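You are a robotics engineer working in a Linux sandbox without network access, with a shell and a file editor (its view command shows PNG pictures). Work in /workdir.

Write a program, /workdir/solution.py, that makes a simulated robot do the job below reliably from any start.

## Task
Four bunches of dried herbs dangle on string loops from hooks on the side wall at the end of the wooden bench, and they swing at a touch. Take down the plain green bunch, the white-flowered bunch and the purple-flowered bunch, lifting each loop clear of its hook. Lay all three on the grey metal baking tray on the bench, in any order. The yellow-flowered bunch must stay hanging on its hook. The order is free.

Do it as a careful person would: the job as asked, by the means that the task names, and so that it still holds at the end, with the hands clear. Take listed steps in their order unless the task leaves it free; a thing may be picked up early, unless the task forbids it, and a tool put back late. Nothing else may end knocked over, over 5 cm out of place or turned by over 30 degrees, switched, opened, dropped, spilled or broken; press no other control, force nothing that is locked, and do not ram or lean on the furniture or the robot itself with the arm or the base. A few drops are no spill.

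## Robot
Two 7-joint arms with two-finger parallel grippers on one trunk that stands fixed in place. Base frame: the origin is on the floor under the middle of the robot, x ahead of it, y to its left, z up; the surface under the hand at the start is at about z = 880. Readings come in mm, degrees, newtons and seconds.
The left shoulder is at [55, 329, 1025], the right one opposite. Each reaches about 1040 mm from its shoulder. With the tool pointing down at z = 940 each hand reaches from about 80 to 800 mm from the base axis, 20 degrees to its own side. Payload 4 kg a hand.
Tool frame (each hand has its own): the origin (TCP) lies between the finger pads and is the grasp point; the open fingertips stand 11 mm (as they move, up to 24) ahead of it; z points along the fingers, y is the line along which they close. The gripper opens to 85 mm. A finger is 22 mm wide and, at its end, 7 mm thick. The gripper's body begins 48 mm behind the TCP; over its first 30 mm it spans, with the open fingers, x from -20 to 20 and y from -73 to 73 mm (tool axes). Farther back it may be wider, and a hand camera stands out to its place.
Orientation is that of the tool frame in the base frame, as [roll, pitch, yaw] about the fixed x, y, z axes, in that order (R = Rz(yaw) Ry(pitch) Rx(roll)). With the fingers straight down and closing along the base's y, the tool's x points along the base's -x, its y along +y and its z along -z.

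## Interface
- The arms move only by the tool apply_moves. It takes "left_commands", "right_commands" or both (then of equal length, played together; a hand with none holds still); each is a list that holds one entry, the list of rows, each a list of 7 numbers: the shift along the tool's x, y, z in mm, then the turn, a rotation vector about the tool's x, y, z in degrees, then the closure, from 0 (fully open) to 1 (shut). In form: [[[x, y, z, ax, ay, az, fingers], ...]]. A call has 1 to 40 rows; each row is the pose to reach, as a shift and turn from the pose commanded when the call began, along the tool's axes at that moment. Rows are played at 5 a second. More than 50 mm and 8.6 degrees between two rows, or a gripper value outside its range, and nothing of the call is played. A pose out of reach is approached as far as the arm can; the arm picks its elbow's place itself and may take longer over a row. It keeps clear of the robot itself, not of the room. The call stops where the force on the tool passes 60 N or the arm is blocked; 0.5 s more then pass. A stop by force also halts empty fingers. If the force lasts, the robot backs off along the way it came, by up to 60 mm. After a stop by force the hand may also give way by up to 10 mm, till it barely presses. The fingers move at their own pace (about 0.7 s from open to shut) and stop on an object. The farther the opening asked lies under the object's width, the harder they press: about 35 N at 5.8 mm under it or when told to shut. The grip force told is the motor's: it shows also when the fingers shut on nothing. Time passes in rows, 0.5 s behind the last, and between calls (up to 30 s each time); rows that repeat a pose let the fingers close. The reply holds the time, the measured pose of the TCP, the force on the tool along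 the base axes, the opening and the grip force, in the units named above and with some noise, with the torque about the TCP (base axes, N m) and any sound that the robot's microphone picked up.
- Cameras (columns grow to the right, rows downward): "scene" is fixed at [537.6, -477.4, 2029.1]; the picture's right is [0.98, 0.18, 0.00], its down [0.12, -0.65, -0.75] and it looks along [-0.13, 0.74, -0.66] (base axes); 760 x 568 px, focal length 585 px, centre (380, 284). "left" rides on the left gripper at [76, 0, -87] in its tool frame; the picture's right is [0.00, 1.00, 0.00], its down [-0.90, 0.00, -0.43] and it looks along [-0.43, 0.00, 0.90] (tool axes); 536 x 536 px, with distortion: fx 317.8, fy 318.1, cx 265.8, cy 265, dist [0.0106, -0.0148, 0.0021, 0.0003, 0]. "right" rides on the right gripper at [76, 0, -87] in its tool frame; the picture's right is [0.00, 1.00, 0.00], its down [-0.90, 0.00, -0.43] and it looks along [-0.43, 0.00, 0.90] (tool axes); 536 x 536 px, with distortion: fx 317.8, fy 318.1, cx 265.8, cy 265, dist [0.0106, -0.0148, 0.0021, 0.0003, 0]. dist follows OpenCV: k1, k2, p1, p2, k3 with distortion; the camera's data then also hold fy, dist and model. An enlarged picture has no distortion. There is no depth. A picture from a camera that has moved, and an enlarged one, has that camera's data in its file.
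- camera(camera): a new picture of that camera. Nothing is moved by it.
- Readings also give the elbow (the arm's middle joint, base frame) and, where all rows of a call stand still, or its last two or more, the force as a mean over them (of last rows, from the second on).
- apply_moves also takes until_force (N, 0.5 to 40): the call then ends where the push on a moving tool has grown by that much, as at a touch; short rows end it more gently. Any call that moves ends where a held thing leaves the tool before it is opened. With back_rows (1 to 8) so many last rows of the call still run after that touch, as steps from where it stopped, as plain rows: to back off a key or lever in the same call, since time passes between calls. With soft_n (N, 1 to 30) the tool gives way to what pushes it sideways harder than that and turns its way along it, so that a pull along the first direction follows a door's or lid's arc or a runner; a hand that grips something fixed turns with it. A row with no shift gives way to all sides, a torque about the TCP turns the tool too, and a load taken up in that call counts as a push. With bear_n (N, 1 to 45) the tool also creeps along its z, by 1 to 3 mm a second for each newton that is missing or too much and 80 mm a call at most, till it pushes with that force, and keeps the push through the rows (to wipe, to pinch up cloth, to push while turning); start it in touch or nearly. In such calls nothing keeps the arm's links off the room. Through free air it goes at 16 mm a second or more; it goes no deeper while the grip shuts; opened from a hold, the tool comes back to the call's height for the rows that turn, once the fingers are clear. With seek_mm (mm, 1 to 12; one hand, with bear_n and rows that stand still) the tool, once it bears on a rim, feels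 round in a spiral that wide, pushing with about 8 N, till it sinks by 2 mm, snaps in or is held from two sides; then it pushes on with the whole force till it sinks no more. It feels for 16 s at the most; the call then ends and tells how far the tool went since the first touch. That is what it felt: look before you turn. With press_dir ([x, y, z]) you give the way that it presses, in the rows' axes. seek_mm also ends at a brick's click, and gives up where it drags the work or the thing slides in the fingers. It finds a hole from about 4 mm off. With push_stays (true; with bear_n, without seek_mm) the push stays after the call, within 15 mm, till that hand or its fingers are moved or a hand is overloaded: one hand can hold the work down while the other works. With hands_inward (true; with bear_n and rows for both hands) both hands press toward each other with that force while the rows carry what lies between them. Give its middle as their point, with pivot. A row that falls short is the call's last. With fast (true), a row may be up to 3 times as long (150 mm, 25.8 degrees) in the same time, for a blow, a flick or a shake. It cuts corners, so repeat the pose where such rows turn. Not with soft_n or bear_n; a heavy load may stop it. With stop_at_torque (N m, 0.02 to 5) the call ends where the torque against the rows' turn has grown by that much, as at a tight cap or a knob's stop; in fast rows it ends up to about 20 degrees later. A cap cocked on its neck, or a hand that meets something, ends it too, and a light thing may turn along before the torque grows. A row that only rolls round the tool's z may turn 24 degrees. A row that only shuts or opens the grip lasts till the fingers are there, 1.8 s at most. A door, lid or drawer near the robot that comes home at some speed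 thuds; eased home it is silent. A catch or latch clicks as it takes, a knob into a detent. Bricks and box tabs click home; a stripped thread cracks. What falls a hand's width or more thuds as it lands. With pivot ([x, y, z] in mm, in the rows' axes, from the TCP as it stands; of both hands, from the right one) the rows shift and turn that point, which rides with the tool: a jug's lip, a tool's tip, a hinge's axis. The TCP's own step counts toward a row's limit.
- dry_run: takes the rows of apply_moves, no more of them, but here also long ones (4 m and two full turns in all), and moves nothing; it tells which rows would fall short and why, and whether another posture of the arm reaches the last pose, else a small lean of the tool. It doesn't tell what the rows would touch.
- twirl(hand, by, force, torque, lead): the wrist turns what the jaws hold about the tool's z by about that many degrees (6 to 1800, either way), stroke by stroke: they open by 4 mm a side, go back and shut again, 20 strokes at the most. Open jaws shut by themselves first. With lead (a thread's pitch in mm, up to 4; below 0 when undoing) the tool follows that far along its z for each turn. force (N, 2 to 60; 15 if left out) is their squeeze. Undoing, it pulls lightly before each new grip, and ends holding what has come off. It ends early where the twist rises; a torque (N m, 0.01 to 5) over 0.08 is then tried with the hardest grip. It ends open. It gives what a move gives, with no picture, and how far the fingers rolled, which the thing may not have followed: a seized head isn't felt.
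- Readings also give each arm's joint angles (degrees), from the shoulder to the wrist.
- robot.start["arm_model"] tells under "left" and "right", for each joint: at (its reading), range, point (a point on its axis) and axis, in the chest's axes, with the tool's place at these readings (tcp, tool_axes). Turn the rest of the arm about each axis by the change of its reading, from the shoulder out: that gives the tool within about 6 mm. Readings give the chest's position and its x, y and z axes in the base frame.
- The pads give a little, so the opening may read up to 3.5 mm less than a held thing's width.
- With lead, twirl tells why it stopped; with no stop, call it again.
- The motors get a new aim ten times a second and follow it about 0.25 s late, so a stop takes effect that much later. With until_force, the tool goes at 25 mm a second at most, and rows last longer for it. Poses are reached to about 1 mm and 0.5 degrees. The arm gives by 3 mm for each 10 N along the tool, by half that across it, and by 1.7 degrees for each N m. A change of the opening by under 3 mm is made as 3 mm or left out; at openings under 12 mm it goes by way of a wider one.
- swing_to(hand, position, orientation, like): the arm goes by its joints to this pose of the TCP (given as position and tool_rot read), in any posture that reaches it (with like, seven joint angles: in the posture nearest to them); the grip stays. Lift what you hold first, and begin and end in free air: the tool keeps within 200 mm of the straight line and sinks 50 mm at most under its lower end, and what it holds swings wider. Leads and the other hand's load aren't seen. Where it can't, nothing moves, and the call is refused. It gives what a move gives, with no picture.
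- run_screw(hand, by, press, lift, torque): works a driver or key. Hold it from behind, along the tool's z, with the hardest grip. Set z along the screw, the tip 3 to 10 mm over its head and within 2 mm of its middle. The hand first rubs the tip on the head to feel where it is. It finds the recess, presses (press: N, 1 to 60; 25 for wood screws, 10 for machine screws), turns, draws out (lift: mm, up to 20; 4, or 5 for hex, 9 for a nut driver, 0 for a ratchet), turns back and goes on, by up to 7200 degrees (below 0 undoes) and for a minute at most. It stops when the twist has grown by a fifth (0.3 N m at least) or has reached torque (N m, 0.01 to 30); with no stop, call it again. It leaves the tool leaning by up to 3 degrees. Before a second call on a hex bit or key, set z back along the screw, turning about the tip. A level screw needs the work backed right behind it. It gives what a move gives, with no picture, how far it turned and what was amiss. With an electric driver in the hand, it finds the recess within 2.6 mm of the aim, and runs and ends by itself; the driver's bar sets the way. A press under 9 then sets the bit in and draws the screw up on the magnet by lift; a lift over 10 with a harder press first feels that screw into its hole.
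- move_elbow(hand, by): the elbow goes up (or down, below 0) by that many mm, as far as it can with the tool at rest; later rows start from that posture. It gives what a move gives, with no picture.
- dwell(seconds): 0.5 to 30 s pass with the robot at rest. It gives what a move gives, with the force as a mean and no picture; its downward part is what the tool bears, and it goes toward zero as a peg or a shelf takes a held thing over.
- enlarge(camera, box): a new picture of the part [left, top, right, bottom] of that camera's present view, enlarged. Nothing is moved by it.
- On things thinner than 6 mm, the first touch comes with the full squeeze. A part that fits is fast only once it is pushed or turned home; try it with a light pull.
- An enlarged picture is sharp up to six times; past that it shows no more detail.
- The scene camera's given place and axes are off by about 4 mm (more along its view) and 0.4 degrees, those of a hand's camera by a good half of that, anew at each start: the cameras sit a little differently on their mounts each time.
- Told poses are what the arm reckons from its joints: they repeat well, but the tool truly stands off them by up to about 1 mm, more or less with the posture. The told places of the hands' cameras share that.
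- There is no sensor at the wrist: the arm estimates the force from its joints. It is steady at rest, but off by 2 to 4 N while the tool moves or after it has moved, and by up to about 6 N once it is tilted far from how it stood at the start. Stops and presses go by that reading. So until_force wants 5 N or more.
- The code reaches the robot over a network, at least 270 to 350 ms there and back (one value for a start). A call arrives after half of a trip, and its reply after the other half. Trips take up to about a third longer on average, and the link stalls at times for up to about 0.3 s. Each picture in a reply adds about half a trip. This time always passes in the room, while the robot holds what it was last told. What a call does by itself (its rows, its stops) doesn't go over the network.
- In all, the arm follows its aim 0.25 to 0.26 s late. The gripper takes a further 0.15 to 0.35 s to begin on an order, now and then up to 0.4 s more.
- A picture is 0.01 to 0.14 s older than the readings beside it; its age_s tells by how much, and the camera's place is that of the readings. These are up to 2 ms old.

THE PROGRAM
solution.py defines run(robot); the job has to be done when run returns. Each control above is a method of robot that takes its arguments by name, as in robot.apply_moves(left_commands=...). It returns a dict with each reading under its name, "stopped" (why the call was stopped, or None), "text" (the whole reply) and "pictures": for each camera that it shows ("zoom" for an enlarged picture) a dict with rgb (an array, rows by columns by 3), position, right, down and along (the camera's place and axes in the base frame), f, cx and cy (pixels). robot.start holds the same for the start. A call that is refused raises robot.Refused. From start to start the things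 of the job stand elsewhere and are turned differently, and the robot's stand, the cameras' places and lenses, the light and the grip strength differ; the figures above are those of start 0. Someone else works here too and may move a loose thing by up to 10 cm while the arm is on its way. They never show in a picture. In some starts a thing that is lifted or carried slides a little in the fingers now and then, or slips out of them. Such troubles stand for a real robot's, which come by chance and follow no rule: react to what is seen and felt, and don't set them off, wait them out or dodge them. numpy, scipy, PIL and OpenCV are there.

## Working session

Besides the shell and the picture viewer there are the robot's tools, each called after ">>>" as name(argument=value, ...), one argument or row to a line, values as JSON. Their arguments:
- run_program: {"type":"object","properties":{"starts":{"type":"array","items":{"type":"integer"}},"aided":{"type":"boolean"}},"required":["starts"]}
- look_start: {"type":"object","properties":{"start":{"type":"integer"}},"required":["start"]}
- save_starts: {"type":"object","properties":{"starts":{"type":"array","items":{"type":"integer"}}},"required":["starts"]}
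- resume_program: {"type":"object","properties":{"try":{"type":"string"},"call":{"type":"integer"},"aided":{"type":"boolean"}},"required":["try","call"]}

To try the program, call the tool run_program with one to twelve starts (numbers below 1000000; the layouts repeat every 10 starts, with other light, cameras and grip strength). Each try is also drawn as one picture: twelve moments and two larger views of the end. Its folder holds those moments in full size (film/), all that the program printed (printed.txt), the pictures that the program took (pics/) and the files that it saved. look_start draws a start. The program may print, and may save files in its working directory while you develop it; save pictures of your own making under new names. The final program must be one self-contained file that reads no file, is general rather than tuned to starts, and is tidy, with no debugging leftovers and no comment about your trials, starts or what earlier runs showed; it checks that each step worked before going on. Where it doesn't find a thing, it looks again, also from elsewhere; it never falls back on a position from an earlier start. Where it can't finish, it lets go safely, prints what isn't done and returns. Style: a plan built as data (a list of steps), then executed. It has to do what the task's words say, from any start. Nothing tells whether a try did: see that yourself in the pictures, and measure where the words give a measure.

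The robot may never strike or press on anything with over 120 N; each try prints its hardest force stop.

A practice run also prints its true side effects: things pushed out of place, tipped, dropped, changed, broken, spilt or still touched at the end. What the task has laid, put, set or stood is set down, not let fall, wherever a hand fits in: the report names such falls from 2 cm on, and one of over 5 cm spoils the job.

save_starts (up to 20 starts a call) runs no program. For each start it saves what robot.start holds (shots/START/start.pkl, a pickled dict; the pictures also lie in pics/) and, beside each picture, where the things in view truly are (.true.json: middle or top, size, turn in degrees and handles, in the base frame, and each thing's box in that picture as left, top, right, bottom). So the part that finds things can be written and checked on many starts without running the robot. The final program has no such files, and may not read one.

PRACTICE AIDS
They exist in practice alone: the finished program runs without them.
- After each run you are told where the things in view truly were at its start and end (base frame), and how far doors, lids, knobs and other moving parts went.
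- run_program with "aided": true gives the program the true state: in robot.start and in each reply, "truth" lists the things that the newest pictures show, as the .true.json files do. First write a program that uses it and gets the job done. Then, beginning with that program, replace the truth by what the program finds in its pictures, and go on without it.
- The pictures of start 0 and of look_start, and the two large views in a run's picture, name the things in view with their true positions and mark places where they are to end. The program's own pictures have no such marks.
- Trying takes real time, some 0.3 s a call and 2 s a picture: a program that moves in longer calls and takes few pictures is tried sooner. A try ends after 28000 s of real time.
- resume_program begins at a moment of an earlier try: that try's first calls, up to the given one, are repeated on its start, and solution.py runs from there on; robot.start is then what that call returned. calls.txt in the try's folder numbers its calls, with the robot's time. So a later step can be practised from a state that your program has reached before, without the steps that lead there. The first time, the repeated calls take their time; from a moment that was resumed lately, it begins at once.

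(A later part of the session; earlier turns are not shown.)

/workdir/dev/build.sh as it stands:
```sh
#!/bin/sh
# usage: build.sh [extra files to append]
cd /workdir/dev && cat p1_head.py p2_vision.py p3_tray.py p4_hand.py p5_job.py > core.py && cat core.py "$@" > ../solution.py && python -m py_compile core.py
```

```bash
cd /workdir/dev && cat p5_job.py
```

```text
# ---------------------------------------------------------------- what is known, and the ways to go

SLOTS = (0, -1, 1)  # places on the tray, side by side: the middle one first
SLOT_SPACING = 84.0  # between the heads
SLOT_FAN = 7.0  # the ties lie closer together than the heads
SLOT_HEAD = 146.0  # from the middle of the tray

HOOK_HOLD = Hold(along=3.0, depth=6.0, cant=0.0)
UNHOOK_LIFT = 29.0  # brings the widest part of the loop level with the hook's tip

LANE_X = 370.0  # the hand travels over the front part of the bench, clear of the machines
HOME = pose([LANE_X, 360, 1220], raised=10)
HOOK_VIEWS = [pose([420, 350, 1340]), pose([320, 350, 1340]), pose([380, 400, 1430], raised=95),
              pose([320, 430, 1360], facing=100), pose([450, 430, 1360], facing=80)]
# Beside the lane, back from the hooks, height over the bench, facing, raised.
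BENCH_VIEWS = [(0, 290, 410, 90, 22), (100, 300, 380, 90, 22), (100, 490, 380, 90, 15),
               (-10, 500, 380, 90, 15), (-10, 590, 380, 90, -5), (90, 590, 380, 90, -5),
               (100, 560, 400, 95, 50), (0, 560, 400, 85, 50), (-30, 420, 400, 85, 55),
               (90, 420, 400, 95, 55), (70, 250, 370, 90, 55), (-30, 250, 370, 80, 55),
               (100, 280, 350, 0, 25), (100, 420, 350, 0, 25)]


@dataclass
class Job:
    hand: Hand
    row_y: float = None  # of the hanging ties
    hanging: dict = field(default_factory=dict)
    taken_down: set = field(default_factory=set)
    tray: Tray = None
    loose: list = field(default_factory=list)  # bunches on the tray or the bench
    machines: np.ndarray = field(default_factory=lambda: np.empty((0, 4)))
    slot: int = 0
    tries: Counter = field(default_factory=Counter)
    failed_grasps: list = field(default_factory=list)

    def obstacles(self, bunches):
        return np.vstack([self.machines, *(bunch.balls() for bunch in bunches)])

    def to_take(self):
        return [name for name in WANTED if name in self.hanging and self.tries[name] < 4]

    def missing(self):
        """How many of the wanted bunches were seen neither on a hook nor below."""
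        return sum(name not in self.hanging for name in WANTED) - len(self.loose)

    def hub(self):
        """The pose in free air from which the whole tray is in view."""
        x, y, _ = self.tray.centre
        return pose([np.clip(x, LANE_X - 30, LANE_X + 50), np.clip(y - 25, self.row_y - 420, self.row_y - 200),
                     BENCH_Z + 350], raised=10)

    def bench_views(self):
        return [pose([LANE_X + aside, self.row_y - back, BENCH_Z + height], facing, raised)
                for aside, back, height, facing, raised in BENCH_VIEWS]

    def slot_place(self, slot):
        axis = heading(self.tray.yaw - slot * SLOT_FAN)
        tie = self.tray.point(-SLOT_HEAD, slot * SLOT_SPACING) + TIE_TO_HEAD * axis
        return Bunch(np.r_[tie[:2], TRAY_FLOOR_Z + TIE_RADIUS], axis)

    def is_on_tray(self, bunch):
        return (min(self.tray.margin(bunch.tie), self.tray.margin(bunch.point(200))) > 18
                and bunch.tie[2] < TRAY_FLOOR_Z + 45)

    def slot_of(self, bunch):
        for slot in SLOTS:
            misses = (self.slot_place(slot).point([0, 200]) - bunch.point([0, 200]))[:, :2]
            if np.linalg.norm(misses, axis=1).max() < 36 and self.is_on_tray(bunch):
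                return slot
        return None

    def strays(self):
        return [bunch for bunch in self.loose if self.slot_of(bunch) is None]

    def free_slots(self):
        return [slot for slot in SLOTS if slot not in map(self.slot_of, self.loose)]

    def ground(self, point):
        """The height of the bench, the rim or the tray's floor under a point."""
        margin = self.tray.margin(point)
        return BENCH_Z if margin < -5 else TRAY_RIM_Z if margin < 18 else TRAY_FLOOR_Z


def jar_fence(row_y):
    """Balls that keep the hand from the far part of the bench, where glass jars stand."""
    return np.array([[x, row_y - 720, BENCH_Z + height, 40.0]
                     for x in range(200, 800, 30) for height in range(20, 120, 30)])


def way_from_hook(job, grasp):
    """Straight off the wall, down to just over the bench, and tipping over to the hub."""
    return [grasp, shifted(grasp, -57 * Y), shifted(grasp, -78 * Y - 42 * Z),
            pose([LANE_X + 30, job.row_y - 170, BENCH_Z + 355], raised=78), job.hub()]


def tipped_up(down, height):
    """The pose at this height over `down` that leaves a drooping head just short of its place."""
    reach = np.sqrt(max(TIE_TO_HEAD ** 2 - (height + 15) ** 2, 0))
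    return shifted(down, height * Z - max(TIE_TO_HEAD - reach - 12, 0) * np.cross(Z, down.axes[:, 1]))


def way_from_slot(job, slot, hold, hanging):
    """The least crowded way up from a slot (down, low, near, high and top poses), and its cost.

    The hand leans away from what hangs only low down, where a drooping head has already landed.
    """
    place = job.slot_place(slot)
    spot = np.r_[place.point(hold.along)[:2], TRAY_FLOOR_Z + max(26.0, bunch_radius(hold.along) + hold.depth)]
    facing, raised = bearing(place.axis), max(-4 - hold.cant, -16)
    x, y, _ = spot - 30 * place.axis
    above = [pose([x, min(y, job.row_y - 185), BENCH_Z + height], facing, raised) for height in (225, 335)]
    balls, options = job.obstacles([*hanging, *job.strays()]), []
    for lean in range(0, 25, 6):
        down = pose(spot, facing, raised + lean)
        way = [down, tipped_up(down, 45), tipped_up(down, 90), *above]
        options.append((way, crowding(room_along(way, balls, job.row_y + TIE_TO_WALL)) + 0.5 * lean))
    return min(options, key=lambda option: option[1])


def arrange(job):
    """The order of the hanging bunches and of the free slots that leaves the hand the most room.

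    A bunch that is in the hand gets the first slot.
    """
    @functools.lru_cache(maxsize=None)
    def cost(slot, gone):
        hanging = [bunch for name, bunch in job.hanging.items() if name not in gone]
        return way_from_slot(job, slot, HOOK_HOLD if gone else job.hand.hold, hanging)[1]

    def total(option):
        names, slots = option
        stages = [frozenset(names[:count]) for count in range(0 if job.hand.hold else 1, len(names) + 1)]
        return round(sum(map(cost, slots, stages)) / 3) + 10 * job.tries[slots[0]]

    return min(itertools.product(itertools.permutations(job.to_take()),
                                 itertools.permutations(job.free_slots() or SLOTS)), key=total)


def grasp_opening(hold):
    return min(2 * bunch_radius(hold.along) + 24, OPEN)


def stray_grasp(job, bunch, along, roll, cant, skew):
    """A grasp across the stems with the fingertips just clear of the ground, and its hold."""
    toward = -Z if abs(bunch.axis[2]) < 0.7 else Y
    square = unit(toward - bunch.axis * (toward @ bunch.axis))
    x, z = turned_axes(bunch.axis, Rotation.from_rotvec(bunch.axis * roll, degrees=True).apply(square), cant)
    axes = np.column_stack([*turned_axes(x, np.cross(z, x), skew), z])
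    spot, radius = bunch.point(along), bunch_radius(along)
    tips = [spot + axes @ [edge, side * out, ahead] for edge in (-11, 11) for side in (-1, 1)
            for out, ahead in ((radius + 5, 23), (radius + 19, 21))]
    too_low = max(job.ground(tip) + 2 - tip[2] for tip in tips)
    depth = max(6.0, too_low / max(-z[2], 0.1))
    return Pose(spot - depth * z, axes), Hold(along, depth, cant)


def ways_to_stray(job, bunch):
    """Holds for a bunch that has gone astray, each with its way out to the hub; best first."""
    balls = job.obstacles([each for each in [*job.hanging.values(), *job.loose] if each is not bunch])
    pivot = np.array([LANE_X, job.row_y - 310, BENCH_Z + 320])

    def turning(facing):
        facing = np.clip(facing, *(bearing(pivot - SHOULDER) + side * WRIST_SPAN for side in (-0.9, 0.9)))
        return pose(pivot + 70 * heading(facing), facing, 0)

    options = []
    for along, roll, cant, skew in itertools.product((3, 35, 70, 105), (0, -15, 15, -30, 30, -55, 55),
                                                     (-40, -24, -8, 10, 28), (0, -18, 18)):
        grasp, hold = stray_grasp(job, bunch, along, roll, cant, skew)
        outward = bearing(grasp.position + grasp.axes @ HAND_BALLS[-1, :3] - SHOULDER)
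        facing = outward + wrap(bearing(grasp.axes[:, 1]) + 90 - outward)
        if hold.depth > 18 or abs(facing - outward) > WRIST_SPAN:
            continue
        way = [grasp, shifted(grasp, -100 * grasp.axes[:, 2]), turning(facing)]
        room = room_along(way, balls, job.row_y + TIE_TO_WALL)
        if room.min() > -3:
            turns = [turning(each) for each in np.linspace(facing, 90, int(abs(facing - 90) / 30) + 2)[1:]]
            awkward = 0.15 * along + 0.2 * abs(roll) + 0.1 * abs(cant + 8) + abs(skew) + 20 * grasp.axes[2, 2]
            failed = sum(apart(grasp, other) < 70 for other in job.failed_grasps)
            options.append((crowding(room) + awkward + 25 * failed, hold, way + turns + [job.hub()]))
    return [(hold, way) for _, hold, way in sorted(options, key=lambda option: option[0])]


# ---------------------------------------------------------------- steps

def leave_start(job):
    """Draw back from the wall before turning."""
    start = job.hand.pose
    job.hand.move(shifted(start, min(540 - start.position[1], 0) * Y), HOME)


def survey_hooks(job):
    """Find and name what hangs, from as many places as it takes to see all that should be there."""
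    job.hand.swing(HOOK_VIEWS[0], VIEWING_POSTURE)
    pictures, sightings, found = [], [], {}
    for view in HOOK_VIEWS:
        pictures.append(job.hand.look(view))
        sightings += sight_upright(pictures[-1])
        found = name_bunches(pictures, [each for each in triangulate(sightings) if each.hangs()], job.hanging)
        if set(found) | job.taken_down == set(HEAD_COLOURS):
            break
    job.hanging = found
    job.taken_down -= set(found)
    if found:
        job.row_y = job.row_y or float(np.median([bunch.tie[1] for bunch in found.values()]))
    elif job.row_y is None:
        raise Trouble("no bunch is seen on the hooks")


def locate_tray(job):
    """Find the tray from the hub, or else from all over the bench; returns the hub's picture."""
    hand = job.hand
    anywhere = Tray(np.array([LANE_X, job.row_y - 350, TRAY_RIM_Z]), 45.0)
    for view in job.bench_views():
        if job.tray:
            picture = hand.look(job.hub())
            tray = find_tray(picture, job.tray, 150, 36 if hand.hold else 90)
            if tray:
                job.tray = tray
                hand.untwist()
                return picture
        job.tray = find_tray(hand.look(view), anywhere, 380, 90) or job.tray
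    raise Trouble("the tray is not seen")


def look_at_tray(job):
    """Locate the tray and the bunches that lie in its slots; returns the ties seen from the hub."""
    sightings = sight_lying(locate_tray(job))
    level = job.slot_place(0).tie
    by_slot = {job.slot_of(bunch): bunch
               for bunch in (Bunch(on_plane(each, level, Z), each.axis) for each in reversed(sightings))}
    job.loose = [bunch for slot, bunch in by_slot.items() if slot is not None]
    return sightings


def survey_bench(job):
    """Look at the tray, and search the bench for any bunch that is neither on it nor on a hook."""
    sightings, pictures = look_at_tray(job), []
    laid = job.loose
    if job.missing() <= 0:
        return
    for view in job.bench_views():
        pictures.append(job.hand.look(view))
        job.hand.untwist()
        sightings += sight_any(pictures[-1])
        found = [each for each in triangulate(sightings) if each.tie[2] > BENCH_Z - 15 and not each.hangs()]
        job.loose = found + [each for each in laid
                             if all(np.linalg.norm((each.tie - other.tie)[:2]) > 20 for other in found)]
        if len(pictures) >= 4 and job.missing() <= 0:
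            break
    job.machines = np.vstack([find_machines(pictures), jar_fence(job.row_y)])
    job.hand.move(job.hub())
    job.hand.untwist()


def steady_sight(job, bunch):
    """The bunch as seen from close by, once it is at rest."""
    for _ in range(6):
        seen = resight(job.hand.look(), bunch)
        if seen is None:
            break
        if np.linalg.norm(seen.tie - bunch.tie) < 5:
            return seen
        bunch = seen
        job.hand.robot.dwell(seconds=1.3)
    raise Trouble("the bunch is not seen at rest in its place")


def take_hold(job, name):
    """Grip a hanging bunch by its tie."""
    hand = job.hand
    job.tries[name] += 1

    def grasp(bunch):
        return pose(bunch.point(HOOK_HOLD.along) - HOOK_HOLD.depth * Y)

    rough = grasp(job.hanging[name])
    hand.swing(pose([LANE_X - 40, job.row_y - 260, rough.position[2] - 15]), REACHING_POSTURE)
    hand.way_out = way_from_hook(job, rough)
    hand.move(shifted(rough, -170 * Y), shifted(rough, -100 * Y))
    hand.move(grasp(steady_sight(job, job.hanging[name])), step=15, within=12)
    hand.grip(HOOK_HOLD)


def unhook(job, name):
    """Lift the loop over the hook's tip and draw it off; hang it back if it catches."""
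    hand = job.hand
    gripped = hand.pose
    way = way_from_hook(job, pose(gripped.position + UNHOOK_LIFT * Z))
    if not (hand.attempt(way[0], step=6) and hand.feel(*way[1:3])):
        hand.attempt(way[0], step=8)
        hand.feel(gripped)
        hand.release(OPEN)
        raise Trouble("the loop caught on its hook")
    hand.way_out = way
    del job.hanging[name]
    job.taken_down.add(name)


def pick_up(job, bunch):
    """Grip a bunch that has gone astray, and lift it."""
    hand = job.hand
    job.tries["strays"] += 1
    reachable = (each for each in ways_to_stray(job, bunch)[:40] if hand.reaches(*reversed(each[1])))
    hold, way = next(reachable, (None, None))
    if hold is None:
        raise Trouble("the hand cannot get at the fallen bunch")
    job.failed_grasps.append(way[0])
    hand.way_out = way
    hand.move(*reversed(way[2:]))
    hand.move(way[1], step=10, until_force=1.5 * TOUCH)
    seen = resight(hand.look(), bunch) or bunch
    side = way[0].axes[:, 1]
    grasp = shifted(way[0], side * ((seen.tie - bunch.tie) @ side))
    hand.set_opening(grasp_opening(hold))
    hand.feel(grasp)
    if apart(hand.pose, grasp) > 10:
        raise Trouble("something is in the way of the fingers")
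    hand.grip(hold)
    hand.move(shifted(grasp, 12 * Z), way[1], step=10)
    job.failed_grasps.pop()
    job.loose.remove(bunch)


def carry_to_hub(job):
    job.hand.leave()


def bring_over_slot(job):
    """Come down over the best free slot, making sure on the way that the tray stays put."""
    hand = job.hand
    for attempt in range(4):
        before = job.tray
        locate_tray(job)
        job.slot = arrange(job)[1][0]
        way, _ = way_from_slot(job, job.slot, hand.hold, job.hanging.values())
        hand.way_out = way + [job.hub()]
        high, top = way[3:]
        hand.move(top, step=25)
        hand.feel(high)
        if tray_is_at(hand.look(), job.tray) or (attempt and job.tray.offset_from(before) < 10):
            return
        carry_to_hub(job)
    raise Trouble("the tray does not stay in one place")


def lay_down(job):
    """Lower the bunch until it lies on the tray, let go and withdraw.

    A bunch that has drooped so far that it stands on its head is tipped over from the slot's end.
    """
    hand = job.hand
    down, low, near = hand.way_out[:3]

    def height():
        return hand.pose.position[2] - down.position[2]

    if (hand.last_stop or not hand.feel(near, low, down)) and height() > 100:
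        arc = [tipped_up(down, each) for each in np.linspace(height(), 0, 10)]
        hand.move(shifted(hand.pose, 25 * Z), shifted(arc[0], 25 * Z), step=10)
        hand.feel(*arc)
    if height() > 20:
        job.tries[job.slot] += 1
        raise Trouble("the hand does not get down to the tray")
    hand.release(grasp_opening(hand.hold))
    withdraw(job)


def check_laid(job):
    count = len(job.loose) + 1
    look_at_tray(job)
    if len(job.loose) < count:
        raise Trouble("a bunch is not seen in its place on the tray")


def withdraw(job):
    """Get back to free air; with empty fingers, loosen them first and end with them open."""
    hand = job.hand
    if not hand.hold and hand.opening < grasp_opening(HOOK_HOLD):
        hand.release(grasp_opening(HOOK_HOLD))
    hand.leave()
    if not hand.hold:
        hand.release(OPEN)


def let_go(job):
    """Set a bunch that is still held down on whatever is below the hub."""
    hand = job.hand
    if hand.hold:
        above = pose(hand.pose.position, raised=0)
        hand.feel(above, pose([*above.position[:2], BENCH_Z + 26], raised=0))
        hand.release(grasp_opening(hand.hold))
        hand.move(above)


# ---------------------------------------------------------------- the plan

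Step = namedtuple("Step", "action arguments", defaults=[()])

SURVEY = [Step(survey_hooks), Step(survey_bench)]
LAY = [Step(carry_to_hub), Step(bring_over_slot), Step(lay_down), Step(check_laid)]
FINISH = [Step(withdraw), Step(let_go)]
MOST_PLANS = 24


def make_plan(job):
    """The steps for what the last survey shows is left to do; empty if there is nothing."""
    strays = job.strays()
    if not job.to_take() and all(map(job.is_on_tray, strays)):
        return []
    if strays and job.tries["strays"] < 6:
        topmost = max(strays, key=lambda bunch: bunch.point(100)[2])
        return [Step(pick_up, (topmost,)), *LAY, Step(survey_bench)]
    plan = []
    for name in arrange(job)[0]:
        plan += [Step(take_hold, (name,)), Step(unhook, (name,)), *LAY]
    return plan and plan + SURVEY


def recovery_plan(job):
    return [*LAY, *SURVEY] if job.hand.hold else [Step(withdraw), *SURVEY]


def execute(job, plan):
    """Run the steps in order; stop and return False at the first that does not work."""
    for step in plan:
        try:
            step.action(job, *step.arguments)
        except (Trouble, job.hand.robot.Refused) as trouble:
            print(f"{step.action.__name__}: {trouble}")
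            return False
    return True


def left_undone(job):
    undone = [f"the {name} bunch still hangs" for name in WANTED if name in job.hanging]
    laid = sum(map(job.is_on_tray, job.loose))
    if laid < len(WANTED):
        undone.append(f"only {laid} of {len(WANTED)} bunches are seen on the tray")
    if STAYS not in job.hanging:
        undone.append(f"the {STAYS} bunch is not seen on its hook")
    return undone


def run(robot):
    warnings.filterwarnings("ignore", message="Gimbal lock")
    job = Job(Hand(robot))
    plan = [Step(leave_start), *SURVEY]
    for _ in range(MOST_PLANS):
        plan = make_plan(job) if execute(job, plan) else recovery_plan(job)
        if not plan:
            break
    execute(job, FINISH)
    undone = left_undone(job)
    print("Not done: " + "; ".join(undone) if undone
          else f"Done: three bunches lie on the tray and the {STAYS} one still hangs.")
```

```bash
cd /workdir/dev && cat wrap.py && ./build.sh wrap.py && cat show.py | head -50 && ls ../runs | tail -5
```

```text
# ======== development wrapper
import pickle, time, traceback
_run = run
_f = open('log.txt', 'w')
def log(*a):
    _f.write(' '.join(map(str, a)) + '\n'); _f.flush()
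class Spy:
    def __init__(s, r): s.r = r; s.start = r.start; s.Refused = r.Refused; s.rec = []; s.T = {}; s.step = ''; s.last = r.start; s.job=None
    def __getattr__(s, name):
        def call(**kw):
            t = getattr(s.r, name)(**kw)
            for o in t.get('truth', []): s.T[o['name'].replace('dried ', '').replace(' bunch', '').replace('baking ', '')] = o
            if name == 'camera':
                s.rec.append(dict(name=s.step, pic=t['pictures'][kw['camera']], truth=dict(s.T), width=s.last['left_grip_width']))
                log('   pic', len(s.rec) - 1, *[f"{k}:{np.int_(s.T[k]['handles'][0]).tolist()}/{bearing(np.subtract(s.T[k]['handles'][0],s.T[k]['centre'])):.0f}/{s.T[k]['tilt']}" for k in ('mint', 'yarrow', 'oregano') if k in s.T and s.T[k]['handles'][0][2]<1350], *([s.T['tray']['centre'][:2], s.T['tray']['yaw']] if 'tray' in s.T else []))
            elif name == 'dry_run': log('   dry', t['text'][:110])
            else:
                s.last = t
                log('  ', name[:5], t['time'], np.int_(np.round(t['left_position'])).tolist(), 'F', np.int_(t['left_contact_force']).tolist(), 'w', t['left_grip_width'], t['left_gripper_force'], 'q', np.int_(t['left_joint angles']).tolist(), np.int_(t['left_elbow']).tolist(), (t['stopped'] or '')[:70], *[l for l in t['text'].split('\n') if l.startswith('heard')])
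            return t
        return call
_execute = execute
def execute(job, plan):
    for step in plan:
        job.hand.robot.step = step.action.__name__; t0=time.process_time()
        log(step.action.__name__, step.arguments)
        ok = _execute(job, [step])
        if step.action.__name__ in ('survey_hooks',): log('   =>', {k: b.tie.round().tolist() for k, b in job.hanging.items()})
        if step.action.__name__ in ('survey_bench', 'check_laid', 'bring_over_slot') and job.tray: log('   =>', job.tray.centre[:2].round(), round(job.tray.yaw), 'slot', job.slot, [(b.tie.round().tolist(), b.axis.round(2).tolist(), job.slot_of(b)) for b in job.loose], 'cpu', round(time.process_time()-t0,1))
        if not ok: log('   FAILED'); return False
    return True
def run(robot):
    spy = Spy(robot)
    try: _run(spy)
    finally: pickle.dump(spy.rec, open('rec.pkl', 'wb'))
import sys,re
for d in sys.argv[1:]:
    L=open(f'/workdir/runs/{d}/log.txt').read().split('\n'); print('==',d); step='';pic=''
    for l in L:
        if l and not l.startswith(' '): step=l.split(' ')[0]; 
        if l.startswith('   pic'): pic=l
        sq=lambda x: re.sub(r'\.0\b','',x.strip()).replace(', ',',')
        if 'DROP' in l or 'FAILED' in l: print(step,l.strip())
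        elif '=>' in l and step=='survey_bench' and ':[' in pic: print('  T',sq(pic)); print('  S',sq(l))
        elif 'stopped' in l: print('  ',step,sq(l)[:170])
        elif l.startswith('pick_up'): print('pick_up')
014_start6
014_start7
015_start12
015_start3
015_start7
```

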